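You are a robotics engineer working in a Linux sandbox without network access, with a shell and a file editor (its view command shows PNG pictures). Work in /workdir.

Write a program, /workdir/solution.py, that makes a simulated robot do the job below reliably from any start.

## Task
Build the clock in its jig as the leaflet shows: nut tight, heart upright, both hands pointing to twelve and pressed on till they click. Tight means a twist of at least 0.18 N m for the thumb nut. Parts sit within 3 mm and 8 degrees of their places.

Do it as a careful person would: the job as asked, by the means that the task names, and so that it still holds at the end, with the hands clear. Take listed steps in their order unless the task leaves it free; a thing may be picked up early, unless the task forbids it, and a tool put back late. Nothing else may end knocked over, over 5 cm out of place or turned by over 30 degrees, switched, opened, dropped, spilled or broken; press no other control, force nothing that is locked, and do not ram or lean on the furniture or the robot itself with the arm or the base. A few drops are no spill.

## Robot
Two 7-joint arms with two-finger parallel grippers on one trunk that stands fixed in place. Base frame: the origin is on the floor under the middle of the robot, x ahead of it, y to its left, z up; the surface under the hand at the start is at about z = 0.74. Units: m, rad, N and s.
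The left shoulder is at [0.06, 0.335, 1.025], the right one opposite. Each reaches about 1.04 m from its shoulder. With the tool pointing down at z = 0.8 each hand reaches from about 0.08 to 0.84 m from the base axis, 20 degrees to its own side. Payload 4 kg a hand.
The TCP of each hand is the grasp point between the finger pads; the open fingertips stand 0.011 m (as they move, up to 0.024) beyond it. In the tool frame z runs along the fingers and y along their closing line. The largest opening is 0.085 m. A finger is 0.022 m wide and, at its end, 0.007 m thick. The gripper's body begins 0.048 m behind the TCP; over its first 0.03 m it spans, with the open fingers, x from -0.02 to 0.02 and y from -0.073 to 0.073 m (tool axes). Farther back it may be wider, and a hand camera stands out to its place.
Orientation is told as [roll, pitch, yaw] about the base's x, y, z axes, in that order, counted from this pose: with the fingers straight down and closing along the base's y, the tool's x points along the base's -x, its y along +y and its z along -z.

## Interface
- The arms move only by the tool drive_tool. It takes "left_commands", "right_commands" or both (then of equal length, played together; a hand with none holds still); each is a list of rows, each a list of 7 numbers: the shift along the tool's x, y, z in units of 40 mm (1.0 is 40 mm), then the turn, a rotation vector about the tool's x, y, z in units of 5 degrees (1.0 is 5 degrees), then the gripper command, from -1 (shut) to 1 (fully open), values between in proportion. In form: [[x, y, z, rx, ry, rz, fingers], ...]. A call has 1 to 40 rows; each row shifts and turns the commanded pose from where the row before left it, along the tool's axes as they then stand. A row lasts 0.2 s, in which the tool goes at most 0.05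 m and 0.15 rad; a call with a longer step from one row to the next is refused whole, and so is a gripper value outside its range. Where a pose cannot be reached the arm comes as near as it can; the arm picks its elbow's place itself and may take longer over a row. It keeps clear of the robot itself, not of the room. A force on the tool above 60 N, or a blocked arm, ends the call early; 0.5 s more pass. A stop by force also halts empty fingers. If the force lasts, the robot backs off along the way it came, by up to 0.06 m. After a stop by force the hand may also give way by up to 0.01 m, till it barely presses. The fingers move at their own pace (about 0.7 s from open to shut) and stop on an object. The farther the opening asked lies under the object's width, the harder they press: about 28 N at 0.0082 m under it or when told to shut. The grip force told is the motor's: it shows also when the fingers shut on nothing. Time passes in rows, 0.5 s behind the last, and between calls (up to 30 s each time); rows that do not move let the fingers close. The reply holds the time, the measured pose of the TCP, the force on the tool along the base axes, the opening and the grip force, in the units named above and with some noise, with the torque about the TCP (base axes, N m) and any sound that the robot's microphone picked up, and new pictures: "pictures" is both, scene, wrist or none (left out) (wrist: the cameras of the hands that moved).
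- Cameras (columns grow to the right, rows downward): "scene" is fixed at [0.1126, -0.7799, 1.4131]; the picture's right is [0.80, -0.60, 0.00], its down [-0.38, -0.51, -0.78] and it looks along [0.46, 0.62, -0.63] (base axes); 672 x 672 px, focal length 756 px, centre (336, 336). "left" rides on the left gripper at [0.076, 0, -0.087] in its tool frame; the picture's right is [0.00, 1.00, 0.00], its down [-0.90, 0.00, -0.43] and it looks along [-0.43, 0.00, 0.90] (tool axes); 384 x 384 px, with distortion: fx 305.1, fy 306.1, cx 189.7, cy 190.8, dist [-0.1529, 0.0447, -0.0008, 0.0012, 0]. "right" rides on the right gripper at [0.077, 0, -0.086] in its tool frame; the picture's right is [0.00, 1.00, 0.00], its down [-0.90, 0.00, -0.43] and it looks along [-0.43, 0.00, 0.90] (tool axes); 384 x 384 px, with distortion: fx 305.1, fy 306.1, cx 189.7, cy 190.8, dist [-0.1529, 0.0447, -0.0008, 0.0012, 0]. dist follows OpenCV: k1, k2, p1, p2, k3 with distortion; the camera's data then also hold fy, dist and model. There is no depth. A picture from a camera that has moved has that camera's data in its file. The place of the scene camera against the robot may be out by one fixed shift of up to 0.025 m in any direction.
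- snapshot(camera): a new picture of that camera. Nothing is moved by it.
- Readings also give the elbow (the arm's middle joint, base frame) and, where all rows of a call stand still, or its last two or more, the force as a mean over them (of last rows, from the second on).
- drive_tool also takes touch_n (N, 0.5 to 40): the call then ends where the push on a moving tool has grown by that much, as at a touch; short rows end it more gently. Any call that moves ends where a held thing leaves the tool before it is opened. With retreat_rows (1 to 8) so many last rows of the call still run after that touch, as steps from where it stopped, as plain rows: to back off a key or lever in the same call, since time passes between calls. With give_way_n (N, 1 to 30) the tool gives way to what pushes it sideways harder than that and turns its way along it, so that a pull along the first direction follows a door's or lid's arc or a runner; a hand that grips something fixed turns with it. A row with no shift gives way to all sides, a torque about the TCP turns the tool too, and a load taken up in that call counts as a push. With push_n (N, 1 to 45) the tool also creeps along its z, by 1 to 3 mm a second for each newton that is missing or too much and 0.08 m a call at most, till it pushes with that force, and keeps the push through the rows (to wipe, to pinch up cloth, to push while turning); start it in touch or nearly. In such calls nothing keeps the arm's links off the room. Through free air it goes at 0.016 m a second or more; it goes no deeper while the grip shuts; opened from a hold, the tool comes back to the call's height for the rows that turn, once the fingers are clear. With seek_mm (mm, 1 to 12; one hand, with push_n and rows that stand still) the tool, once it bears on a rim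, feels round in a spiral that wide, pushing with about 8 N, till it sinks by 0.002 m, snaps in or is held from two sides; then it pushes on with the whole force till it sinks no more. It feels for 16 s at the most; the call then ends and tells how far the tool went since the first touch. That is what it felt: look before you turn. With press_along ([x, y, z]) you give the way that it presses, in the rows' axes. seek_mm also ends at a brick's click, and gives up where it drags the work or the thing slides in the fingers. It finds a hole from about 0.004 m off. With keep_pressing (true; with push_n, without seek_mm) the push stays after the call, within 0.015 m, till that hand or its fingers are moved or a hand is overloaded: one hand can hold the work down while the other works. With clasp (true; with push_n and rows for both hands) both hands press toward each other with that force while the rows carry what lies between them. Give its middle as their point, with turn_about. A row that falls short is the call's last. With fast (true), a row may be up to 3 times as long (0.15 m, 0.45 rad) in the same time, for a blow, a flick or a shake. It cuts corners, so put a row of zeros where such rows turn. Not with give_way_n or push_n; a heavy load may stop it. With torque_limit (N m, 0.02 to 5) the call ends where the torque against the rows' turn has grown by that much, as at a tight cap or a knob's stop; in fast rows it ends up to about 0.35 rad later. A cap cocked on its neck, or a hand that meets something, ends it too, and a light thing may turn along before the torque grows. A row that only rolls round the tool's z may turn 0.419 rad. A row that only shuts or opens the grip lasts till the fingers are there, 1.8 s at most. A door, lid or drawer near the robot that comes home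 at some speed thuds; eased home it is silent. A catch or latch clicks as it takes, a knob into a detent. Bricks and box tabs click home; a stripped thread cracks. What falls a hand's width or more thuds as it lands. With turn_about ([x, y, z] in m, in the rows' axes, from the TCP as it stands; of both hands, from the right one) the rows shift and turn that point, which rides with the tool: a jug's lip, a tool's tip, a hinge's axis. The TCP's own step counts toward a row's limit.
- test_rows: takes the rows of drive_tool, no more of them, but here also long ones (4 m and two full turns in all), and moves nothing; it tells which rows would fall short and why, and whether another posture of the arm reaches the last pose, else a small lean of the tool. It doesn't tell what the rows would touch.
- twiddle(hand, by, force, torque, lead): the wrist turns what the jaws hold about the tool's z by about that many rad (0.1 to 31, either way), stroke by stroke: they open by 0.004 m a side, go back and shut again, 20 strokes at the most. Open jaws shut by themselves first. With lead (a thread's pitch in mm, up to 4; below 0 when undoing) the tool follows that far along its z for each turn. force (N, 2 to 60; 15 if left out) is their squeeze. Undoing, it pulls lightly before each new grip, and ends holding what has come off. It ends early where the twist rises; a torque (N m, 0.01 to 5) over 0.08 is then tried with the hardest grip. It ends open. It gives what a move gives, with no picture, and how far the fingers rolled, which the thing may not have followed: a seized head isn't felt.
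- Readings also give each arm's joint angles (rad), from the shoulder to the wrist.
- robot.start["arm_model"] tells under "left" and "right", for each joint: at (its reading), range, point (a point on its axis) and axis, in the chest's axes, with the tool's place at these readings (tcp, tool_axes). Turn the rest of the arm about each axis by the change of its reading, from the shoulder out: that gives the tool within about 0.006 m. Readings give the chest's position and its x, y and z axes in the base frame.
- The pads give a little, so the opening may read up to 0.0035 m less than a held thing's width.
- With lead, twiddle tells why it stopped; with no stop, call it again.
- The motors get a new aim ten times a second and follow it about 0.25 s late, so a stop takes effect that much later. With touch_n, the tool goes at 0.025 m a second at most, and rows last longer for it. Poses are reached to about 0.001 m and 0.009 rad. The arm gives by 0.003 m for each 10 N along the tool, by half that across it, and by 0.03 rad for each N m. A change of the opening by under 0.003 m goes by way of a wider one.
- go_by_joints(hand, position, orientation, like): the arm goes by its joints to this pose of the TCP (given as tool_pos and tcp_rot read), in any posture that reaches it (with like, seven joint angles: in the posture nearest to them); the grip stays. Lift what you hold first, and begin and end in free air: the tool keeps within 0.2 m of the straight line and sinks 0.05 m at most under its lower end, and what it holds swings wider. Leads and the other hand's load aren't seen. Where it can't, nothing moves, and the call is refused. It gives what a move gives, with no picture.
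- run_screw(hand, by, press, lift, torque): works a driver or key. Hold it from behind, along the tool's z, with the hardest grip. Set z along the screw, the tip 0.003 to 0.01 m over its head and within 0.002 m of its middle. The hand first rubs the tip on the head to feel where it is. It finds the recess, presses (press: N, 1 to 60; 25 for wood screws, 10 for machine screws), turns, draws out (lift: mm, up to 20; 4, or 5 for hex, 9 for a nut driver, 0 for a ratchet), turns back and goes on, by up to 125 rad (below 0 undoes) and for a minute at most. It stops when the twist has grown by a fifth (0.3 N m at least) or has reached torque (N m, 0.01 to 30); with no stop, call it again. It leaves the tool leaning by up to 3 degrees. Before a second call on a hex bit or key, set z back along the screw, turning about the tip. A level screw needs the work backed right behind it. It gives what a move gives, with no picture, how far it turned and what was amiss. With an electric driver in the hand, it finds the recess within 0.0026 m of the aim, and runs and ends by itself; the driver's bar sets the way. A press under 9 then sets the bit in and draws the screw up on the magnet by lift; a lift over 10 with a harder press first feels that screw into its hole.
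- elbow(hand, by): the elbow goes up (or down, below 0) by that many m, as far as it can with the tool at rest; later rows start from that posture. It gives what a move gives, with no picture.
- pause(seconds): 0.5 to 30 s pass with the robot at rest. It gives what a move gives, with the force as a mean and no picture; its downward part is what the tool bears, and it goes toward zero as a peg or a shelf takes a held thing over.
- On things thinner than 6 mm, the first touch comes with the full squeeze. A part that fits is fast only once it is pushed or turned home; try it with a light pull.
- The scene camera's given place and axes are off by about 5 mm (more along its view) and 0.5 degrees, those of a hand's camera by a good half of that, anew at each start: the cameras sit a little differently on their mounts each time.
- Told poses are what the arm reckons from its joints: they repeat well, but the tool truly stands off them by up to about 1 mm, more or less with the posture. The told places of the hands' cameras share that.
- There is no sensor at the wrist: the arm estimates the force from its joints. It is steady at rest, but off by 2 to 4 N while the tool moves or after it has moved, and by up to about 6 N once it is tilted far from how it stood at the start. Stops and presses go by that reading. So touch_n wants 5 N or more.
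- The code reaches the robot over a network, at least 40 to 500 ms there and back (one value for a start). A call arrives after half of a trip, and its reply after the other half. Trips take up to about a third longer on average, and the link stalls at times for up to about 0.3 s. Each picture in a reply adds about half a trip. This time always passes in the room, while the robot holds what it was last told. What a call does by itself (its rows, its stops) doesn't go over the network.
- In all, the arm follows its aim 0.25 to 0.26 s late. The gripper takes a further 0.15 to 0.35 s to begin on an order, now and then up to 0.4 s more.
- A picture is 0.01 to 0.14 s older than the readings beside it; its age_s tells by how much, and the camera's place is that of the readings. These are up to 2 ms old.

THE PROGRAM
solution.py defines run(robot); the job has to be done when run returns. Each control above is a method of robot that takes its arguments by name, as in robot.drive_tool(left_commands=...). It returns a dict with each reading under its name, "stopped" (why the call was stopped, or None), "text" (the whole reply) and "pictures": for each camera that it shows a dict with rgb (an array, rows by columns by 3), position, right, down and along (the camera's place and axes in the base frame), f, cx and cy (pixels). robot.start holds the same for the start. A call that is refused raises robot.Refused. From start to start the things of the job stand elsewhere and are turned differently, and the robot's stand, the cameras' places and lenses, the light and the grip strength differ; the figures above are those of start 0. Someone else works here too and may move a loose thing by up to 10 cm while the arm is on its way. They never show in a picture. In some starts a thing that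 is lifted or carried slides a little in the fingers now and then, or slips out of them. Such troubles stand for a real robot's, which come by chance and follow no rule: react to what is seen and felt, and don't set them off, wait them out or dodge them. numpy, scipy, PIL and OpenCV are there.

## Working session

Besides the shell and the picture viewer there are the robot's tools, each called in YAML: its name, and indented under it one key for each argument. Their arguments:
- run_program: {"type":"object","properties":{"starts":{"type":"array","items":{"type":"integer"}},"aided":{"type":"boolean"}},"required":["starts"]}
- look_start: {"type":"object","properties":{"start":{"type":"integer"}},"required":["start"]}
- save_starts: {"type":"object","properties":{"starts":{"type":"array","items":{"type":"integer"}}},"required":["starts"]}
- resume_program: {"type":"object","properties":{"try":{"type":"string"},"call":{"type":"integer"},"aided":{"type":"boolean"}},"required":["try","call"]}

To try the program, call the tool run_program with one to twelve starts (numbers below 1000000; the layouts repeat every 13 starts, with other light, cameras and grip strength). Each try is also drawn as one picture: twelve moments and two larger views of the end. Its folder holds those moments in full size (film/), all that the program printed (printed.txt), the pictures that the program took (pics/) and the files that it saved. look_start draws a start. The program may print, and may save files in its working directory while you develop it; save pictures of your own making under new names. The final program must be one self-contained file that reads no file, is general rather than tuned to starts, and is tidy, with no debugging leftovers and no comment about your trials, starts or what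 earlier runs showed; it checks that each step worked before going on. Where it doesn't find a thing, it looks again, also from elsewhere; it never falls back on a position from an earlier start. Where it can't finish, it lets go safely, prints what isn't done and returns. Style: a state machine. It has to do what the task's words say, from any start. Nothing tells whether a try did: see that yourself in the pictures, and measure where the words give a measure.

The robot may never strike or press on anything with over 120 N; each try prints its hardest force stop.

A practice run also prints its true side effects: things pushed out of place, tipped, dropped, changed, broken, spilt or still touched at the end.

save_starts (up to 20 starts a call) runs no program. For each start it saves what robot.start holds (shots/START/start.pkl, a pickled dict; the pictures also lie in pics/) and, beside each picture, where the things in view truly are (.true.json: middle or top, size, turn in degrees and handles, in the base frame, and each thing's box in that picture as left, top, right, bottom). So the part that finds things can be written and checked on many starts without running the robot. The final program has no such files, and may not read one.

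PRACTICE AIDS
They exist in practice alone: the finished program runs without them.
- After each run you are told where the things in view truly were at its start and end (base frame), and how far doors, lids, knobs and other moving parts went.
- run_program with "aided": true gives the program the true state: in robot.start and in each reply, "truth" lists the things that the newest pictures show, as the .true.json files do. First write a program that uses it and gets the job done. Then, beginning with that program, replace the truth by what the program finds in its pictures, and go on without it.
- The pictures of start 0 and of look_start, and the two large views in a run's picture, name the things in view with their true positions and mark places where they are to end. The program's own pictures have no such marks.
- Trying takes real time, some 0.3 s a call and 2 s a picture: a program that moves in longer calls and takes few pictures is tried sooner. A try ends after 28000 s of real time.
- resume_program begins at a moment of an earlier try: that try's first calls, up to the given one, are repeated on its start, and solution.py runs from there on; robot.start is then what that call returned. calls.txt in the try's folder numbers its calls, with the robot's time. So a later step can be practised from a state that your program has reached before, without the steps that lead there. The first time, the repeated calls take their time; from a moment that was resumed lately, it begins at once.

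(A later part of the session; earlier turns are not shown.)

```bash
cd /workdir && cat src/30_vision.py src/35_fit.py
```

```text
# ---------------------------------------------------------------- vision

# Paints as (log red/green, log blue/green, least and most log brightness), relative to the table.
PAINTS = {
    "table": (0.0, 0.0, -0.7, 0.5), "white": (-0.25, 0.04, -0.1, 1.0), "black": (-0.21, 0.0, -3.0, -0.35),
    "wood": (-0.04, -0.36, -0.3, 0.6), "brown": (0.1, -0.21, -1.3, -0.2), "red": (0.72, 0.03, -0.9, 0.5),
    "orange": (0.27, -0.72, -0.4, 0.6), "brass": (-0.05, -0.9, -1.0, 0.5), "yellow": (-0.21, -0.95, -0.1, 0.7),
    "green": (-1.03, -0.5, -0.7, 0.5), "teal": (-1.2, 0.02, -0.7, 0.6), "blue": (-0.66, 0.5, -0.6, 0.6),
    "purple": (0.13, 0.66, -0.6, 0.6), "pink": (0.19, 0.18, -0.2, 0.7),
}
LABEL = {paint: number for number, paint in enumerate([*PAINTS, "glare"])}     # glare may hide any paint
WARM = ("orange", "brass", "yellow")


def family(paint):
    """The labels that a paint may get."""
    return *(WARM if paint in WARM else [paint]), "glare"


def paint_cost(tones, paint):
    """How unlike a paint each tone is."""
    red, blue, least, most = PAINTS[paint]
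    light = tones[..., 2]
    depth = math.hypot(red, blue)
    c, s = (red / depth, blue / depth) if depth else (1.0, 0.0)
    along, across = 0.045 + 0.22 * depth, 0.045 + 0.07 * depth
    u, v = tones[..., 0] - red, tones[..., 1] - blue
    if paint == "black":    # its dark sides mirror the table
        u = u - np.clip(u, 0, np.clip(-0.6 - light, 0, 0.3))
    return (((c * u + s * v) / along) ** 2 + ((c * v - s * u) / across) ** 2
            + ((light - np.clip(light, least, most)) / 0.1) ** 2 + 2 * math.log(along * across / 0.045 ** 2))


@cache
def gripper_shape(opening):
    """The fingers and the palm as the hand's camera sees them, in the tool frame."""
    half, tip = opening / 2 / MM, finger_tip(opening) / MM
    pieces = [("hand", box(-22, 22, -45, 45), [-90, -47])]
    for side in (1, -1):
        pieces.append(("hand", box(-11.3, 11.3, *sorted((side * (half + 0.2), side * (half + 8.5)))), [tip - 39, tip + 0.5]))
        pieces.append(("hand", box(-9, 9, *sorted((side * (half + 5), side * (half + 16)))), [tip - 40, tip - 12]))
        pieces.append(("hand", box(-16, 16, *sorted((side * (half - 1), side * (half + 32)))), [tip - 70, tip - 33]))
        pieces.append(("hand", box(-21, 21, *sorted((side * (half + 12), side * 78))), [tip - 90, tip - 42]))
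    return Shape(*pieces)


def finger_tip(opening):
    """How far the fingertips stand beyond the TCP."""
    return float(np.interp(opening, [0.0, 0.021, 0.032, 0.043, 0.054, 0.064, 0.075, 0.085],
                           [0.0240, 0.0242, 0.0236, 0.0225, 0.0207, 0.0184, 0.0153, 0.0117]))


class View:
    """A picture of a hand's camera, with the tool's pose and the correction of the camera's mount."""

    def __init__(self, picture, tool, opening, mount):
        self.rgb = np.asarray(picture["rgb"], np.float32)
        self.size = np.array(self.rgb.shape[1::-1])
        u, _, vt = np.linalg.svd(np.array([picture["right"], picture["down"], picture["along"]], float).T)
        self.told = frame(picture["position"], u @ vt)
        self.focal = np.array([picture["f"], picture.get("fy", picture["f"])], float)
        self.centre = np.array([picture["cx"], picture["cy"]], float)
        self.distortion = np.array(picture.get("dist", np.zeros(5)), float)
        self.tool, self.gripper = tool, gripper_shape(round(opening, 4))
        self.remount(mount)

    def remount(self, mount):
        self.pose = self.told @ frame(mount[:3], spin(mount[3:]))
        self.eye, self.masks = self.pose[:3, 3], {}
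        for outdated in ("free", "labels"):
            vars(self).pop(outdated, None)

    def project(self, points):
        local = (points - self.eye) @ self.pose[:3, :3]
        flat = np.clip(local[..., :2] / np.maximum(local[..., 2:], 1e-3), -2, 2)
        x, y = flat[..., 0], flat[..., 1]
        k1, k2, p1, p2, k3 = self.distortion
        r = x * x + y * y
        gain = 1 + r * (k1 + r * (k2 + r * k3))
        return np.stack([x * gain + 2 * p1 * x * y + p2 * (r + 2 * x * x),
                         y * gain + p1 * (r + 2 * y * y) + 2 * p2 * x * y], -1) * self.focal + self.centre

    def rays(self, pixels):
        pixels = np.asarray(pixels, float)
        matrix = np.array([[self.focal[0], 0, self.centre[0]], [0, self.focal[1], self.centre[1]], [0, 0, 1]])
        flat = cv2.undistortPoints(pixels.reshape(-1, 1, 2), matrix, self.distortion).reshape(pixels.shape)
        return unit(np.concatenate([flat, np.ones_like(flat[..., :1])], -1) @ self.pose[:3, :3].T)

    def at_height(self, pixels, z):
        rays = self.rays(pixels)
        return self.eye + rays * (z - self.eye[2]) / np.minimum(rays[..., 2:], -0.05)

    def shows(self, points, others=(), border=3):
        """Whether points lie in the picture and behind neither the gripper nor the other bodies."""
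        pixels = self.project(points)
        seen = ((pixels >= border) & (pixels <= self.size - 1 - border)).all(1)
        for shape, pose in ((self.gripper, self.tool), *others):
            back = inverse(pose)
            seen &= ~shape.hides(apply(back, self.eye), apply(back, points), 0.2 * MM)
        return seen

    def silhouette(self, shape, pose, paints=None):
        mask = np.zeros(self.rgb.shape[:2], np.uint8)
        for paint, corners in zip(shape.paints, shape.corners):
            if paints is None or paint in paints:
                outline = np.int32(np.round(self.project(apply(pose, corners)) * 16))
                cv2.fillConvexPoly(mask, cv2.convexHull(outline), 1, cv2.LINE_8, 4)
        return mask > 0

    @cached_property
    def free(self):
        """The pixels that the gripper leaves free."""
        return cv2.dilate(np.uint8(self.silhouette(self.gripper, self.tool)), np.ones((5, 5))) == 0

    @property
    def smooth(self):
        return cv2.GaussianBlur(self.rgb, (0, 0), 0.7)

    @cached_property
    def tones(self):
        """Log chroma and log brightness of each pixel, relative to the table around it."""
        level = np.log(self.smooth + 3)
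        chroma = level[..., ::2] - level[..., 1:2]
        table = (np.abs(chroma - [0.26, -0.02]) < [0.16, 0.14]).all(2) & (level[..., 1] > math.log(70)) & self.free
        if table.sum() < 200:
            table = self.free
        table &= np.linalg.norm(chroma - np.median(chroma[table], 0), axis=2) < 0.07
        small = cv2.resize(np.dstack([level * table[..., None], table]).astype(np.float32), (48, 48),
                           interpolation=cv2.INTER_AREA)
        small = cv2.GaussianBlur(small, (0, 0), 5) + 0.02 * small.mean((0, 1))
        level = level - cv2.resize(small[..., :3] / (small[..., 3:] + 1e-9), tuple(map(int, self.size)))
        return np.dstack([level[..., 0] - level[..., 1], level[..., 2] - level[..., 1], level.max(2)])

    @cached_property
    def labels(self):
        labels = np.where(self.free, np.argmin([paint_cost(self.tones, paint) for paint in PAINTS], 0), -1).astype(np.int8)
        pale = np.uint8(np.isin(labels, [LABEL["wood"], LABEL["white"]]) & (self.tones[..., 2] > -0.05))
        _, patches, stats, middles = cv2.connectedComponentsWithStats(cv2.morphologyEx(pale, cv2.MORPH_OPEN, np.ones((3, 3))))
        scale = np.linalg.norm(self.at_height(np.nan_to_num(middles), TABLE_HEIGHT) - self.eye, axis=1) / self.focal[0] / MM
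        small = (stats[:, 2:4].max(1) * scale < 34) & (stats[:, cv2.CC_STAT_AREA] * scale ** 2 > 90)
        return np.where(small[patches], LABEL["glare"], labels).astype(np.int8)

    def painted(self, *paints):
        return np.isin(self.labels, [LABEL[paint] for paint in paints])

    def largest(self, *paints):
        """The middle pixel of the largest patch of these paints, if there is any."""
        count, _, stats, middles = cv2.connectedComponentsWithStats(np.uint8(self.painted(*paints)))
        return middles[1 + stats[1:, cv2.CC_STAT_AREA].argmax()] if count > 1 else None

    def mask(self, paint):
        """1 where a paint may be seen; with None, where anything is."""
        if paint not in self.masks:
            seen = self.free if paint is None else self.painted(*family(paint))
            self.masks[paint] = np.float32(seen)
        return self.masks[paint]


def find_edges(view, shape, pose, reach, others=()):
    """Search the picture across each edge of the body, up to reach pixels to either side.

    Gives the body's edge points, the edges' normals in the picture, the pixels found and their weights.
    """
    eye = apply(inverse(pose), view.eye)
    spacing = max(1.5 * norm(eye) / view.focal[0], np.ptp(shape.points, axis=0).max() / 90)
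    edge, fraction = shape.edges(eye, spacing)
    local = shape.on_edges(edge, fraction)
    seen = view.shows(apply(pose, local), others, reach + 2)
    edge, local = edge[seen], local[seen]
    if not len(edge):
        return local, np.zeros((0, 2)), np.zeros((0, 2)), np.zeros(0)
    pixels = view.project(apply(pose, local))
    step = 0.1 * MM * unit(shape.ends[edge, 1] - shape.ends[edge, 0])
    tangent = unit(view.project(apply(pose, local + step)) - pixels)
    normal = tangent[:, ::-1] * [1, -1]
    offsets = np.arange(-reach - 1.5, reach + 1.6, 0.5)
    profile = 0
    for aside in (-1, 0, 1):
        grid = np.float32(pixels[:, None] + normal[:, None] * offsets[:, None] + aside * tangent[:, None])
        profile = profile + cv2.remap(view.rgb, grid[..., 0], grid[..., 1], cv2.INTER_CUBIC) / 3
    slope = np.linalg.norm(profile[:, 4:] - profile[:, :-4], axis=2)
    before, here, after, offsets = slope[:, :-2], slope[:, 1:-1], slope[:, 2:], offsets[3:-3]
    peaks = np.where((here >= before) & (here >= after), here, 0)
    best = np.arange(len(edge)), (peaks * np.exp(-0.5 * (offsets / reach) ** 2)).argmax(1)
    bend = np.minimum(before[best] - 2 * here[best] + after[best], -1e-6)
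    offset = offsets[best[1]] + 0.5 * np.clip(0.5 * (before[best] - after[best]) / bend, -1, 1)
    return local, normal, pixels + normal * offset[:, None], np.clip((peaks[best] - 6) / 30, 0, 1)


def fit(shape, pose, views, slack, reaches=(5, 3, 2, 1.5), axes=None, others=(), mount=None, within=0.8):
    """Move a body until its edges lie on those in the views.

    slack is how far the pose may be out: mm along and degrees about the axes (the base's unless given).
    With mount, the camera's mount is fitted as well, in place. Gives the pose and the share of edges
    that agree to within so many pixels.
    """
    axes = np.eye(3) if axes is None else axes
    pivot = apply(pose, shape.middle)
    scale = np.r_[np.multiply(slack, [MM] * 3 + [DEG] * 3), np.repeat([4 * MM, 0.35 * DEG], 3) * (mount is not None)]
    loose = np.flatnonzero(scale)
    state = np.zeros(12)
    if mount is not None:
        state[6:] = mount / scale[6:]

    def moved(state):
        change = state * scale
        if mount is not None:
            for view in views:
                view.remount(change[6:])
        return frame(pivot + axes @ change[:3], spin(axes @ change[3:6])) @ frame(-pivot) @ pose

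    def misses(state):
        now = moved(state)
        return np.concatenate([((view.project(apply(now, local)) - pixels) * normal).sum(1)
                               for view, (local, normal, pixels, _) in zip(views, found)])

    for reach in reaches:
        found = [find_edges(view, shape, moved(state), reach, others) for view in views]
        strength = np.concatenate([f[3] for f in found])
        if strength.sum() < 5:
            return pose, 0.0
        miss = misses(state)
        slopes = np.array([misses(state + 1e-3 * np.eye(12)[k]) - miss for k in loose]).T / 1e-3
        step = np.zeros(len(loose))
        for _ in range(5):
            weighted = slopes.T * strength / (1 + ((miss + slopes @ step) / (0.3 * reach)) ** 2)
            step = -np.linalg.solve(weighted @ slopes + np.eye(len(loose)), weighted @ miss + state[loose])
        state[loose] += step
    agree = float(np.mean((np.abs(misses(state)) < within) * np.minimum(3 * strength, 1)))
    if mount is not None:
        mount[:] = (state * scale)[6:]
    return moved(state), agree


def likeness(view, shape, pose, window=0):
    """How well the colours of a view match a small body: the overlap, 0 to 1, and the best pixel within the window."""
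    paint = shape.paints[0]
    outlines = [view.project(apply(pose, corners)) for corners in shape.corners]
    margin = max(2, round(6 * MM * view.focal[0] / norm(view.eye - pose[:3, 3])))
    low = np.floor(np.vstack(outlines).min(0)).astype(int) - margin
    size = np.ceil(np.vstack(outlines).max(0)).astype(int) + margin - low
    centre = view.project(pose[:3, 3])
    if size.max() > view.size[0]:
        return 0.0, centre
    drawing = np.zeros(size[::-1], np.uint8)
    depth = [norm(apply(pose, corners.mean(0)) - view.eye) for corners in shape.corners]
    for index in np.argsort(depth)[::-1]:
        shade = {paint: 1, "wood": 2}.get(shape.paints[index], 3)
        cv2.fillConvexPoly(drawing, cv2.convexHull(np.int32((outlines[index] - low) * 16)), shade, cv2.LINE_8, 4)
    around = (cv2.distanceTransform(np.uint8(drawing == 0), cv2.DIST_L2, 3) <= margin) & (drawing == 0)
    shift = np.float32([[1, 0, window - low[0]], [0, 1, window - low[1]]])
    own, wood, free = (cv2.warpAffine(mask, shift, tuple(map(int, size + 2 * window)))
                       for mask in (view.mask(paint), view.mask("wood"), view.mask(None)))

    def count(mask, region):
        return cv2.matchTemplate(mask, np.float32(region), cv2.TM_CCORR)

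    hit = count(own, drawing == 1) + count(wood, drawing == 2) + count(free - own, drawing == 3)
    total = np.maximum(count(free, drawing > 0), 0.5 * (drawing > 0).sum()) + count(own, around)
    _, best, _, place = cv2.minMaxLoc(hit / (total + 1e-6))
    return best, centre + place - window


def rested(shape, turn, x, y, z):
    """The pose in which a body, so turned, lies on height z with its first piece over (x, y)."""
    middle = turn @ shape.middle
    return frame((x - middle[0], y - middle[1], z - (shape.points @ turn[2]).min()), turn)


def search_pose(part, views, spot, floors):
    """Find how a part lies near a spot, on one of the floors, from views of which the first looks down.

    Gives the pose, the likeness of the colours and the share of edges that agree.
    """
    shape, top = part.shape, views[0]
    window = round((8 * MM + 0.5 * np.ptp(shape.points, axis=0).max()) * top.focal[0] / (top.eye[2] - floors[0]))
    trials = []
    for rest in part.rests:
        period = part.period if abs(rest[2, 2]) > 0.99 else TURN
        for yaw in np.arange(0, max(period, 1e-3) - 1e-6, 12 * DEG):
            pose = rested(shape, spin(Z * yaw) @ rest, *spot, np.mean(floors))
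            trials.append((*likeness(top, shape, pose, window=window), pose))
    ranked = sorted(trials, key=lambda trial: -trial[0])[:40]
    trials = []
    for (score, pixel, pose), floor in itertools.product(ranked, floors):
        pose = frame(top.at_height(pixel, pose[2, 3] + floor - np.mean(floors)), pose[:3, :3])
        trials.append((score + sum(likeness(view, shape, pose, window=2)[0] for view in views[1:]), pose))
    trials.sort(key=lambda trial: -trial[0])
    results, tried = [], []
    for _, pose in trials:
        if len(tried) < 5 and all(part.difference(pose, other) > 28 * DEG for other in tried):
            tried.append(pose)
            pose, agree = settle(part, pose, views)
            score = np.mean([likeness(view, shape, pose)[0] for view in views])
            results.append((score + 0.3 * agree + 0.02 * (lean(pose) < DEG), pose, score, agree))
    _, pose, score, agree = max(results, key=lambda result: result[0])
    gap = min((apply(pose, shape.points)[:, 2].min() - floor for floor in floors), key=abs)
    if abs(gap) < 4.5 * MM:
        pose, _ = fit(shape, frame(-gap * Z) @ pose, [top], (2, 2, 0, 0, 0, 0), (3, 2, 1.5))
    return pose, score, agree


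def settle(part, pose, views):
    """Fit a resting part freely, then set it exactly level where it nearly is."""
    twist = 12 if part.period else 0
    pose, agree = fit(part.shape, pose, views, (3, 3, 2, 8, 8, twist), (4, 3, 2, 1.5), axes=None if twist else pose[:3, :3])
    for level in (0, 90 * DEG, 180 * DEG):
        if abs(lean(pose) - level) < 9 * DEG:
            middle = apply(pose, part.shape.middle)
            turn = spin(unit(np.cross(Z, pose[:3, 2])) * (level - lean(pose)))
            pose = frame(middle, turn) @ frame(-middle) @ pose
            pose, agree = fit(part.shape, pose, views, (2, 2, 1, 0, 0, 8), (2, 1.5))
    return pose, agree


def turned_to_holes(pose, views):
    """Turn a dial till its holes, the one for the pin too, lie on the darkest places of the views."""
    disc = np.vstack([ring(1.8, corners=6), [0, 0]])
    holes = np.array([hour_place(hour) for hour in range(12)] + [[-46, 0]] * 3)
    points = np.c_[(holes[:, None] + disc).reshape(-1, 2), np.full(len(holes) * len(disc), 10)] * MM
    poses = [pose @ upright(0, 0, 0, yaw) for yaw in np.arange(360) * DEG]
    places = np.array([apply(turned, points) for turned in poses])
    darkness = 0
    for view in views:
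        pixels = np.float32(view.project(places))
        dark = np.float32(np.clip(-view.tones[..., 2], 0, 0.8) * view.free)
        darkness = darkness + cv2.remap(dark, pixels[..., 0], pixels[..., 1], cv2.INTER_LINEAR).sum(1)
    return poses[darkness.argmax()]


def fit_dial(start, views, mount=None, tilt=0):
    """The pose of a dial that lies about as at the start, level unless some tilt is allowed, and the agreement."""
    slack = (12, 12, 1 + tilt, tilt, tilt, 0)
    pose, _ = fit(PLAIN_DIAL, start, views, slack, (16, 12, 8, 5, 3, 2), mount=mount)
    return fit(DIAL, turned_to_holes(pose, views), views, (3, 3, 1, tilt / 4, tilt / 4, 2), (4, 3, 2, 1.5), mount=mount)


def search_dial(views, spot):
    """The pose of the dial, lying on the table near a spot or propped on something, and the agreement."""
    hubs, best = [views[0].largest(*WARM), views[0].project(spot + 19 * MM * Z)], (None, 0.0)
    starts = [(0, np.eye(3)), *itertools.product((14, 28, 44), tipped(range(0, 360, 60), (0, 13)))]
    for (height, turn), hub in itertools.product(starts, [hub for hub in hubs if hub is not None]):
        start = frame(views[0].at_height(hub, spot[2] + (height + 19) * MM), turn) @ frame(-19 * MM * Z)
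        best = max(best, fit_dial(start, views, tilt=8 if height else 0), key=lambda result: result[1])
        if best[1] > 0.8:
            break
    return best


def has_paint(views, part, pose):
    """Whether the views show the part's own paint on it, where there is least glare; brass passes for any warm paint."""
    tones, dazzled = [], []
    for view in views:
        inside = cv2.erode(np.uint8(view.silhouette(part.shape, pose, [part.paint]) & view.free), np.ones((5, 5))) > 0
        tones += list(view.tones[inside])
        dazzled += list(view.smooth[inside].max(1) > 247)
    tones = [tone for tone, lost in zip(tones, dazzled) if not lost] if dazzled.count(False) > 30 else tones
    vivid = sorted(tones, key=lambda tone: norm(tone[:2]))[len(tones) // 2:]
    tone = np.median(vivid, axis=0) if vivid else np.zeros(3)
    paint = min(set(PAINTS) - {"brass"}, key=lambda paint: paint_cost(tone, paint))
    return paint == part.paint or part.paint == "brass" and paint in WARM


def find_gripped(part, pose, view, others):
    """Where the closing fingers have shoved a part that lay so, and the agreement; a hand may swing on its hub."""
    slack = (1.5, 1.5, 0, 0, 0, 4 * bool(part.period))
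    return max((fit(part.shape, pose @ upright(0, 0, 0, swing * DEG), [view], slack, (4, 3, 2), others=others, within=1.4)
                for swing in ((0, -7, 7, -14, 14) if part.kind == "hand" else (0,))), key=lambda result: result[1])


def find_hold(part, hold, view):
    """How a part sits in the fingers now: its pose in the tool frame, and the agreement.

    It is taken to sit as it was gripped unless the view shows clearly that it has slid down or turned.
    """
    shape, held = part.shape, view.tool @ hold
    axes, pivot = spin(Z * (azimuth(view.tool[:3, 1]) - 90 * DEG)), apply(held, shape.middle)
    large, twisty = part.kind in ("movement", "dial"), part.kind in ("dial", "hand") or shape is HEART

    def rated(pose, agree, bonus):
        alike = 0.0 if part.kind == "dial" else likeness(view, shape, pose)[0]
        return agree + alike + bonus, pose, max(agree, 0.7 * alike)

    pose, agree = fit(shape, held, [view], (0.6, 1, 0.5, 0, 1, 2 * twisty), (4, 3, 2), axes=axes, within=1.4)
    results = [rated(pose, agree, 0.15 - 0.1 * max(0.0, norm(apply(pose, shape.middle) - pivot) / MM - 2.2))]
    pitches = (0, -10, 10, -30, 30, -60, 60) if part.kind == "peg" else (0, -10, 10)
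    for sink, pitch, twist in itertools.product((0, 4, 8, 12), pitches, (0, -11, 11) if twisty else (0,)):
        turn = spin(axes[:, 1] * pitch * DEG) @ spin(held[:3, 2] * twist * DEG)
        start = frame(pivot - sink * MM * Z, turn) @ frame(-pivot) @ held
        slack = (1 if large or abs(pitch) > 10 else 0.1, 1, 3, large, 5 if large or pitch else 0, 6 * twisty)
        pose, agree = fit(shape, start, [view], slack, (10, 6, 3, 2, 2), axes=axes, within=1.4)
        sunk, turned = pivot[2] - apply(pose, shape.middle)[2], part.difference(pose, held)
        if sunk > -(2 + abs(pitch) / 10) * MM and turned < (abs(pitch) + 20) * DEG and (sunk > 2.5 * MM or turned > 4 * DEG):
            results.append(rated(pose, agree, -0.06 * bool(pitch)))
    _, pose, agree = max(results, key=lambda result: result[0])
    return inverse(view.tool) @ pose, agree
```

```bash
cd /workdir && cat src/40_bench.py src/50_arm.py
```

```text
# ---------------------------------------------------------------- the table

class Bench:
    """A map of the paints on the table in 1 mm cells, and the bodies known to stand on it."""

    CORNER, CELLS = np.array([0.15, -0.9]), np.array([1000, 1600])
    PLANE = 12 * MM         # height at which pictures are laid on the map
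    LOOSE = 25 * MM         # no small loose part is taller
    TALL = 65 * MM          # nor is the movement, or a dial that is propped on something
    FLAT = 14 * MM          # no loose wooden plate is taller

    def __init__(self, top):
        self.top = top
        self.jig = self.leaflet = None
        self.built = {}     # the pose of each part that is in the clock
        self.tallest = self.TALL
        self.wipe()

    def wipe(self):
        self.labels = np.full(self.CELLS, -1, np.int8)
        self.slant = np.full(self.CELLS, np.inf, np.float32)
        self.distances = None

    def cell(self, points):
        cells = np.clip(np.round((np.asarray(points)[..., :2] - self.CORNER) / MM).astype(int), 0, self.CELLS - 1)
        return cells[..., 0], cells[..., 1]

    def place(self, cells):
        return self.CORNER + np.asarray(cells) * MM

    def bodies(self, but=None):
        """The jig and the parts in it, as shapes with poses."""
        return [(JIG, self.jig)] + [(part.shape, pose) for part, pose in self.built.items() if part is not but]

    def add(self, view, without=(), grace=0.35):
        """Lay a view on the map where it looks down about as steeply as the one before."""
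        labels = view.labels.copy()

        def cover(shape, pose, label, paints=None):
            labels[(cv2.dilate(np.uint8(view.silhouette(shape, pose, paints)), np.ones((7, 7))) > 0) & view.free] = label

        if self.leaflet is not None:
            cover(LEAFLET, self.leaflet, -1)
            for shape, pose in self.bodies():
                cover(shape, pose, LABEL["wood"], set(shape.paints) - {"wood"})
        for shape, pose in without:
            cover(shape, pose, LABEL["table"])
        height = view.eye[2] - self.top - self.PLANE
        (i0, i1), (j0, j1) = self.cell(view.eye + np.array([[-0.8], [0.8]]) * height)
        grid = self.place(np.stack(np.mgrid[i0:i1 + 1, j0:j1 + 1], -1))
        pixels = np.float32(view.project(np.dstack([grid, np.full(grid.shape[:2], self.top + self.PLANE)])))
        seen = cv2.remap(np.float32(labels), pixels[..., 0], pixels[..., 1], cv2.INTER_NEAREST, borderValue=-1)
        slant = np.linalg.norm(grid - view.eye[:2], axis=2) / height
        window = np.s_[i0:i1 + 1, j0:j1 + 1]
        newer = (seen >= 0) & (slant < np.minimum(self.slant[window] + grace, 0.8))
        self.labels[window][newer], self.slant[window][newer] = seen[newer], slant[newer]
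        self.distances = None

    def erase(self, shape, pose):
        """Take a body off the map."""
        mask = np.zeros(self.CELLS, np.uint8)
        for corners in shape.corners:
            cv2.fillConvexPoly(mask, cv2.convexHull(np.int32(np.c_[self.cell(apply(pose, corners))][:, ::-1])), 1)
        self.labels[cv2.dilate(mask, np.ones((13, 13))) > 0] = LABEL["table"]
        self.distances = None

    def painted(self, *paints):
        return np.uint8(np.isin(self.labels, [LABEL[paint] for paint in paints]))

    def find_plate(self, shape, period):
        """Where the map best shows a large wooden body standing free: (score, pose)."""
        step, reach = 4, 30
        wood, table, white, yellow = (cv2.resize(np.float32(self.painted(*paints)), None, fx=1 / step, fy=1 / step,
                                                 interpolation=cv2.INTER_AREA)
                                      for paints in (("wood",), ("table",), family("white"), WARM))
        best = (-1.0, None)
        for yaw in np.arange(-period / 2, period / 2 + 1e-6, 4 * DEG):
            drawing = np.zeros((2 * reach + 1,) * 2, np.uint8)
            for paint, corners in zip(shape.paints, shape.corners):
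                outline = (corners @ spin(Z * yaw).T)[:, 1::-1] / (step * MM) + reach
                shade = {"wood": 1, "white": 2, "yellow": 3}.get(paint, 1)
                cv2.fillConvexPoly(drawing, cv2.convexHull(np.int32(outline * 16)), shade, cv2.LINE_8, 4)
            around = (cv2.dilate(drawing, np.ones((7, 7))) > 0) & (drawing == 0)
            terms = [(wood, drawing == 1, 2.0), (white, drawing == 2, 0.5), (yellow, drawing == 3, 0.5), (table, around, 1.0)]
            terms = [term for term in terms if term[1].any()]
            score = sum(cv2.filter2D(mask, -1, np.float32(region) * weight / region.sum()) for mask, region, weight in terms)
            _, peak, _, (j, i) = cv2.minMaxLoc(score / sum(term[2] for term in terms))
            if peak > best[0]:
                best = peak, upright(*self.place((np.array([i, j]) + 0.5) * step), self.top, yaw)
        return best

    def spots(self, part):
        """Places where the map shows the part's paint, those most like it first."""
        mask = cv2.morphologyEx(self.painted(*family(part.paint)), cv2.MORPH_OPEN, np.ones((5, 5)))
        count, blobs, stats, middles = cv2.connectedComponentsWithStats(mask)
        size = np.ptp(part.shape.points[:, :2], axis=0).max() / MM
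        found = []
        for number in range(1, count):
            j, i, width, height, area = stats[number]
            window = np.s_[max(i - 8, 0):i + height + 8, max(j - 8, 0):j + width + 8]
            blob, labels = blobs[window] == number, self.labels[window]
            beside = labels[(cv2.dilate(np.uint8(blob), np.ones((13, 13))) > 0) & ~blob & (labels >= 0)]
            if not 60 < area < 9000 or not len(beside) or np.mean(beside == LABEL["table"]) < 0.2 > np.mean(beside == LABEL["wood"]):
                continue
            length = 2 * cv2.minEnclosingCircle(np.float32(np.argwhere(blob)))[1]
            doubt = abs(math.log(length / (size + 5))) + 0.3 * (1 - np.mean(labels[blob] == LABEL[part.paint]))
            if doubt < 0.75:
                found.append((doubt + 0.3 * np.mean(beside != LABEL["table"]), self.place(middles[number][::-1])))
        return [place for _, place in sorted(found, key=lambda spot: spot[0])]

    def floors(self, spot):
        """Heights of the surfaces on which something near a spot may lie."""
        i, j = self.cell(spot)
        off_centre = norm(spot - self.jig[:2, 3]) / MM
        if off_centre < 100 and len(self.built) >= 2:
            heights = [36.3] + [45.6] * int(off_centre < 35) + [0] * int(off_centre > 90)
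        elif off_centre < 105:
            heights = [0, 10, 20, 26]
        else:
            wood = np.mean(self.labels[max(i - 25, 0):i + 26, max(j - 25, 0):j + 26] == LABEL["wood"])
            heights = [0] + [10, 14] * int(wood > 0.25)
        return [self.top + height * MM for height in heights]

    def room(self):
        """Distance of each cell from the loose parts, and from flat wooden things."""
        if self.distances is None:
            loose = np.uint8((self.labels > LABEL["white"]) & (self.labels != LABEL["wood"]))
            flat = cv2.circle(self.painted("wood"), tuple(map(int, self.cell(self.jig[:2, 3])))[::-1], 125, 0, -1)
            self.distances = [cv2.distanceTransform(1 - cv2.morphologyEx(mask, cv2.MORPH_OPEN, np.ones((4, 4))),
                                                    cv2.DIST_L2, 5) * MM for mask in (loose, flat)]
        return self.distances

    def open_spots(self, radius, near, shoulder):
        """Places in the open and in easy reach of a shoulder, for something of that radius: (cost, place)."""
        other = cv2.morphologyEx(1 - self.painted("table"), cv2.MORPH_OPEN, np.ones((5, 5)))
        places = np.mgrid[0.36:0.74:0.01, -0.62:0.2:0.01].reshape(2, -1).T
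        room = np.minimum(cv2.distanceTransform(1 - other, cv2.DIST_L2, 5)[self.cell(places)] * MM,
                          np.linalg.norm(places - self.jig[:2, 3], axis=1) - 0.11) - radius
        cost = (20 * np.maximum(0.06 - room, 0) + 200 * np.maximum(0.02 - room, 0) + 1.5 * np.linalg.norm(places - near, axis=1)
                + 30 * np.maximum(np.abs(np.linalg.norm(places - shoulder[:2], axis=1) - 0.53) - 0.1, 0))
        spots = []
        for _ in range(6):
            spots.append((cost.min(), places[cost.argmin()]))
            cost = np.where(np.linalg.norm(places - spots[-1][1], axis=1) < 0.08, np.inf, cost)
        return spots

    def clearance(self, points, enough):
        """How near the points come to anything on the table; a gap that is enough counts as wide
        toward the table and toward bodies whose place is known well."""
        height, cells = points[:, 2] - self.top, self.cell(points)
        gap = height.min()
        for shape, pose in self.bodies():
            local = apply(inverse(pose), points)
            near = ((local > shape.points.min(0) - 0.01) & (local < shape.points.max(0) + 0.01)).all(1)
            if near.any():
                gap = min(gap, shape.gaps(local[near]).min())
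        loose, flat = self.room()
        return min(gap * 0.008 / enough, np.maximum(loose[cells], height - self.LOOSE).min(),
                   np.maximum(flat[cells], (height - self.FLAT) * 0.008 / enough).min(),
                   BEHIND_LEAFLET.gaps(apply(inverse(self.leaflet), points)).min() - 0.004)

    def headroom(self, points):
        """How far the points are above everything, taken broadly, and from the leaflet."""
        if self.jig is None:
            return points[:, 2].min() - self.top - 0.2
        skyline = np.full(len(points), self.top + self.tallest)
        for shape, pose in self.bodies():
            near = np.linalg.norm(points[:, :2] - pose[:2, 3], axis=1) < shape.radius + 0.025
            skyline[near] = np.maximum(skyline[near], pose[2, 3] + shape.points[:, 2].max())
        return min((points[:, 2] - skyline).min(), BEHIND_LEAFLET.gaps(apply(inverse(self.leaflet), points)).min())


# ---------------------------------------------------------------- the arms
# A stance is [x, y, z, yaw, tilt] of the tool. Its closing line is always level, a tilt above zero
# raises the camera's side, and the yaw is unwrapped so that it follows the last joint.

DOWN = np.diag([-1.0, 1.0, -1.0])
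CAMERA = np.array([0.0765, 0, -0.0865])
CAMERA_TILT = 25.5 * DEG        # with this tilt the camera looks straight down
WIDE = 0.085
SHUT = 0.0
EMPTY = np.zeros((0, 3))


class Trouble(Exception):
    """Something did not go as planned."""


def tool_pose(stance):
    x, y, z, yaw, tilt = stance
    c, s, ct, st = math.cos(yaw), math.sin(yaw), math.cos(tilt), math.sin(tilt)
    return np.array([[-c * ct, -s, -c * st, x], [-s * ct, c, -s * st, y], [st, 0, -ct, z], [0, 0, 0, 1]])


def raised(stance, height):
    return stance + np.array([0, 0, height, 0, 0])


def hull_points(x0, x1, y0, y1, z0, z1, spacing):
    """Points on the surface of a box; sizes in mm."""
    axes = [np.linspace(a, b, math.ceil(abs(b - a) / spacing) + 1) for a, b in ((x0, x1), (y0, y1), (z0, z1))]
    grid = np.stack(np.meshgrid(*axes), -1).reshape(-1, 3)
    return grid[((grid == [x0, y0, z0]) | (grid == [x1, y1, z1])).any(1)] * MM


@cache
def hand_points(opening):
    """Points that wrap the fingers, the gripper's body, the wrist and the camera, in the tool frame."""
    half, tip = opening / 2 / MM, finger_tip(opening) / MM
    finger = np.vstack([hull_points(-11, 11, half, half + 7.5, tip - 12, tip, 6),
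                        hull_points(-11, 11, half, half + 14, tip - 36, tip - 14, 11),
                        hull_points(-15, 15, half, half + 30, tip - 56, tip - 37, 15)])
    camera = hull_points(-24, 24, -24, 24, -30, 3, 16) @ spin(-Y * CAMERA_TILT).T + CAMERA
    wrist = [np.c_[ring(48, corners=12), np.full(12, z)] * MM for z in range(-300, -75, 30)]
    return np.vstack([finger, finger * [1, -1, 1], camera, *wrist, hull_points(-20, 20, -73, 73, -78, -48, 20),
                      hull_points(45, 90, -48, 48, -195, -150, 45), hull_points(-75, -45, -25, 25, -150, -100, 25)])


class Arm:
    def __init__(self, robot, side, bench):
        self.robot, self.side, self.bench = robot, side, bench
        self.sign = 1 if side == "left" else -1
        model = robot.start["arm_model"][side]
        shoulder, elbow, wrist = (np.array(model["point"][joint]) for joint in (1, 3, 5))
        self.shoulder = np.array(robot.start["chest position"]) + shoulder @ np.array(robot.start["chest axes"])
        self.upper, self.fore, self.hand = norm(elbow - shoulder), norm(wrist - elbow), norm(model["tcp"] - wrist)
        self.mount = np.zeros(6)
        self.asked = WIDE
        self.shyness = 0.3 * (side == "left")
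        self.load = EMPTY       # points of what is carried, in the tool frame
        self.held = 0.0         # the opening with which it was taken
        self.clicked = False
        self.cramped = False    # whether a move fell short with nothing in its way
        self.read(robot.start)
        self.aim, self.stance, self.doubt = self.tool.copy(), self.actual(), 1.0
        self.home = np.array([0.36, self.sign * 0.52, 1.02, self.sign * 200 * DEG, 0])

    def read(self, reply):
        self.reply = reply
        self.tool = frame(reply[self.side + "_tool_pos"],
                          Rotation.from_euler("xyz", reply[self.side + "_tcp_rot"]).as_matrix() @ DOWN)
        self.opening = reply[self.side + "_opening"]
        self.clicked |= re.search(r"heard:.*(snap|click)", reply.get("text", "")) is not None

    def actual(self):
        return self.stance_of(self.tool, -self.sign * self.reply[self.side + "_joint angles"][6])

    def stance_of(self, tool, twist=0.0):
        """The stance of a tool pose, with the last joint within half a turn of a twist."""
        yaw, tilt = azimuth(tool[:3, 1]) - 90 * DEG, math.atan2(tool[2, 0], -tool[2, 2])
        middle = azimuth(tool[:3, 3] - self.hand * tool[:3, 2] - self.shoulder) + self.sign * 180 * DEG + twist
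        return np.r_[tool[:3, 3], middle + wrap(yaw - middle), tilt]

    def strain(self, stance):
        """How awkward a stance is for the arm: 0 is easy, and from 1 on it is out of reach."""
        tool = tool_pose(stance)
        span = tool[:3, 3] - self.hand * tool[:3, 2] - self.shoulder
        length, bearing = norm(span), azimuth(span)
        spare = self.upper + self.fore - length
        if spare < 0.006 or norm(span[:2]) < 0.24 or tool[0, 3] < 0.22:
            return math.inf
        slope = math.asin(span[2] / length) - math.acos((self.fore ** 2 + length ** 2 - self.upper ** 2) / (2 * self.fore * length))
        ahead = norm(span[:2]) - self.fore * math.cos(slope)    # of the elbow; at 0 the shoulder may flip over
        forearm = math.cos(slope) * heading(bearing) + math.sin(slope) * Z
        bend = math.acos(np.clip(forearm @ tool[:3, 2], -1, 1))
        droop = (math.sin(slope) * heading(bearing) - math.cos(slope) * Z) @ tool[:3, 2]    # at 0 the wrist may flip over
        twist = stance[3] - bearing - self.sign * 180 * DEG
        swerve = math.asin(np.clip(tool[:3, 2] @ heading(bearing + 90 * DEG) / max(math.sin(bend), 0.5), -1, 1))
        return max(0.0, (0.04 - spare) / 0.034, (0.36 - length) / 0.07, (bend - 90 * DEG) / (22 * DEG), 1 - droop / 0.25,
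                   1.2 - ahead / 0.09, (abs(twist) + 0.7 * abs(swerve) - 110 * DEG) / (55 * DEG))

    def points(self, stance, opening=None):
        opening = round(max(self.asked, self.opening) if opening is None else opening, 3)
        return apply(tool_pose(stance), np.vstack([hand_points(opening), self.load]))

    def free(self, stance, margin, most):
        return self.strain(stance) < most and self.bench.headroom(self.points(stance)) >= margin

    def above(self, stance, least):
        """The lowest free stance that is at least so far above another."""
        for height in np.arange(least, 0.15, 0.005):
            if self.bench.headroom(self.points(raised(stance, height))) >= 0.01:
                break
        return raised(stance, height)

    def drive(self, stances, opening=None, still=0, picture=False, **options):
        """Send the tool through stances, a row each, and then stand still for some rows."""
        if opening is not None:
            self.asked = opening
        grip = float(np.clip(2 * self.asked / WIDE - 1, -1, 1))
        rows, before = [], self.aim.copy()
        for stance in stances:
            step = inverse(self.aim) @ tool_pose(stance)
            rows.append([*map(float, step[:3, 3] / 0.04), *map(float, spin_vector(step[:3, :3]) / (5 * DEG)), grip])
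            self.aim, self.stance = tool_pose(stance), np.array(stance)
        rows += [[0.0] * 6 + [grip]] * still
        while rows:
            batch, rows = rows[:40], rows[40:]
            self.read(self.robot.drive_tool(**{self.side + "_commands": batch}, **options,
                                            pictures="wrist" if picture and not rows else "none"))
            if self.reply["stopped"]:
                break
        if len(self.load) and (self.opening < self.held - 5 * MM or "left the tool" in (self.reply["stopped"] or "")):
            self.load = EMPTY
            self.resync()
            raise Trouble("it slipped out of the fingers")
        miss = self.tool[:3, 3] - self.aim[:3, 3]
        ended = self.reply["stopped"] or "push_n" in options
        short = not ended and norm(miss) > (20 if self.doubt > 1 else 12) * MM
        self.cramped |= short
        if ended or short:
            self.resync()
            return False
        distance = norm(before[:3, 3] - self.aim[:3, 3])
        if distance > 2 * MM:
            # The aim is reckoned from the landings, each a little off it; it is the less sure the longer the way.
            self.doubt = 1 - 1 / (1 + self.doubt + (distance / 0.08) ** 2)
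            self.aim[:3, 3] += self.doubt * miss
            self.stance[:3] = self.aim[:3, 3]
        return True

    def resync(self):
        """Take the tool's place as the aim, after a call that ended elsewhere than asked."""
        stance = self.actual()
        turned = norm(spin_vector(self.aim[:3, :3].T @ self.tool[:3, :3])) > 0.02
        self.aim = frame(self.tool[:3, 3], (self.tool if turned else self.aim)[:3, :3])
        self.stance, self.doubt = (stance if turned else np.r_[stance[:3], self.stance[3:]]), 10.0

    def line(self, goal, step=0.03, turn=0.1):
        """Stances on the straight way to a goal, easing in and out."""
        return eased([self.stance, goal], step, turn)

    def grip(self, opening, picture=False):
        self.drive([], opening, still=1, picture=picture)

    def lower(self, goal, near=2 * MM, step=1.3 * MM):
        """Go down slowly to a stance or to a touch that is felt twice; tells whether it came near the stance."""
        for _ in range(4):
            before = self.tool[2, 3]
            self.drive(self.line(goal, step), touch_n=6)
            if self.tool[2, 3] - goal[2] < near or before - self.tool[2, 3] < 1.5 * MM:
                break
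        return self.tool[2, 3] - goal[2] < near

    def circle(self, middle):
        """Go round a stance in a small spiral, out and in again."""
        radii = 1.8 * MM * np.sin(np.linspace(0, math.pi, 20))
        self.drive([middle + np.r_[radius * heading(step * 50 * DEG), 0, 0] for step, radius in enumerate(radii)])

    def press(self, force, **options):
        """Push straight down."""
        self.drive([], still=4, push_n=force, press_along=[float(v) for v in -self.aim[2, :3]], **options)

    def twiddle(self, angle, torque):
        """Turn what lies between the fingers; tells whether it took the torque and turned no farther."""
        self.read(self.robot.twiddle(hand=self.side, by=angle, force=15, torque=torque))
        self.resync()
        return "rose to the torque" in (self.reply["stopped"] or "") and abs(self.reply["fingers rolled"]) < 0.15

    def rise(self, least, picture=False):
        """Go straight up until the hand and its load are above everything."""
        if not self.drive(self.line(self.above(self.stance, least), 0.012), still=int(picture), picture=picture):
            raise Trouble(f"the {self.side} hand does not come up: {self.reply['stopped']}")

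    def route(self, goal):
        """Stances on a way to a goal that stays in reach and low, but above everything."""
        change = goal - self.stance
        share = np.linspace(0, 1, 8 + round(norm(change[:3]) / 0.02 + norm(change[3:]) / 0.25))[:, None]
        direct = self.stance + change * share
        arch = np.minimum(1, 5 * np.minimum(share, 1 - share))
        inward = unit(self.shoulder[:2] + [0.38, 0] - direct[:, :2])
        margin = min(0.008, *(self.bench.headroom(self.points(end)) - 2 * MM for end in (self.stance, goal)))
        most = max(1, self.strain(self.stance) + 0.05)
        apart = np.abs(share - share.T) * len(share)
        for pull in (0, 0.03, 0.07, -0.06, 0.12, 0.2):
            way = direct + arch * np.c_[inward * pull, np.zeros((len(share), 3))]
            for _ in range(3):
                lack = np.array([margin - self.bench.headroom(self.points(stance)) for stance in way])
                if lack.max() <= 0:
                    break
                way[1:-1, 2] += np.maximum(np.where(lack > 0, lack + 2 * MM, 0) - 0.012 * np.maximum(apart - 1, 0), 0).max(1)[1:-1]
            if all(self.free(stance, margin, most) for stance in way[1:-1]):
                return way
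        return None

    def unwind(self):
        """Bring the arm back to its usual posture, high above the table."""
        self.drive(self.line(raised(self.stance, max(0.0, 1.02 - self.stance[2]))))
        bearing, self.cramped = -self.sign * 15 * DEG, False
        for tilt, ahead in itertools.product((50, 35, 65), (0.48, 0.4)):
            tool = tool_pose([*(self.shoulder + ahead * heading(bearing))[:2], 1.08, bearing + math.pi, tilt * DEG])
            try:
                self.read(self.robot.go_by_joints(
                    hand=self.side, position=tool[:3, 3].tolist(), like=[bearing, 0.1, 0.0, 1.9, 0.0, 0.3, 0.0],
                    orientation=Rotation.from_matrix(tool[:3, :3] @ DOWN).as_euler("xyz").tolist()))
                return self.resync()
            except self.robot.Refused:
                continue
        raise Trouble(f"the {self.side} arm does not get back to its usual posture")

    def travel(self, goal, opening=None, picture=False):
        joints = np.abs(self.reply[self.side + "_joint angles"])
        if self.cramped or joints[0] > 115 * DEG or joints[4] > 90 * DEG + abs(self.stance[4]):
            self.unwind()
        way = self.route(goal)
        if way is None:
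            hub = np.r_[self.shoulder[:2] + [0.42, -self.sign * 0.1], 0.96, (self.stance[3] + goal[3]) / 2, 0]
            way = self.route(hub)
            if way is None or not self.drive(eased(way)) or (way := self.route(goal)) is None:
                raise Trouble(f"the {self.side} arm finds no way")
        pace = (0.022, 0.11) if len(self.load) else (0.042, 0.135)
        if not self.drive(eased(way, *pace), opening, still=int(picture), picture=picture):
            raise Trouble(f"the {self.side} arm stopped on its way: {self.reply['stopped']}")
        return self.view() if picture else None

    def view(self):
        return View(self.reply["pictures"][self.side], self.tool, self.opening, self.mount)

    def viewpoint(self, target, distance, twist=0.0, tilt=CAMERA_TILT):
        """The free stance nearest to the wanted twist and tilt from which the camera looks at a target."""
        ahead = azimuth(target - self.shoulder) + self.sign * 180 * DEG
        changes = itertools.product(range(-120, 121, 15), range(-45, 46, 5), (0, 0.03, 0.07))
        for turn, tip, back in sorted(changes, key=lambda c: abs(c[0]) / 6 + abs(c[1]) + 300 * c[2]):
            stance = np.array([0, 0, 0, ahead + twist + turn * DEG, tilt + tip * DEG])
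            sight = CAMERA + spin(-Y * (CAMERA_TILT - 3 * DEG)) @ Z * (distance + back)
            stance[:3] = target - tool_pose(stance)[:3, :3] @ sight
            if self.free(stance, 0.015, 0.85):
                return stance, abs(turn) / 6 + abs(tip) + 300 * back
        return None, math.inf

    def look(self, target, distance, twist=0.0, tilt=CAMERA_TILT):
        stance, _ = self.viewpoint(target, distance, twist, tilt)
        if stance is None:
            raise Trouble(f"the {self.side} arm cannot look at {np.round(target, 2)}")
        return self.travel(stance, None if len(self.load) else WIDE, picture=True)


def eased(way, step=0.03, turn=0.1):
    """Stances along a way, no more than a step and a turn apart, starting and ending slowly."""
    way = np.array(way)
    legs = np.diff(way, axis=0)
    rows = np.r_[0, np.cumsum(np.maximum(np.linalg.norm(legs[:, :3], axis=1) / step,
                                         np.linalg.norm(legs[:, 3:], axis=1) / turn) + 1e-9)]
    count = math.ceil(rows[-1]) + 2
    pace = np.minimum(np.minimum(np.arange(count) + 0.7, count - 0.3 - np.arange(count)) / 2, 1)
    marks = np.cumsum(pace) / pace.sum() * rows[-1]
    return np.array([np.interp(marks, rows, column) for column in way.T]).T
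```

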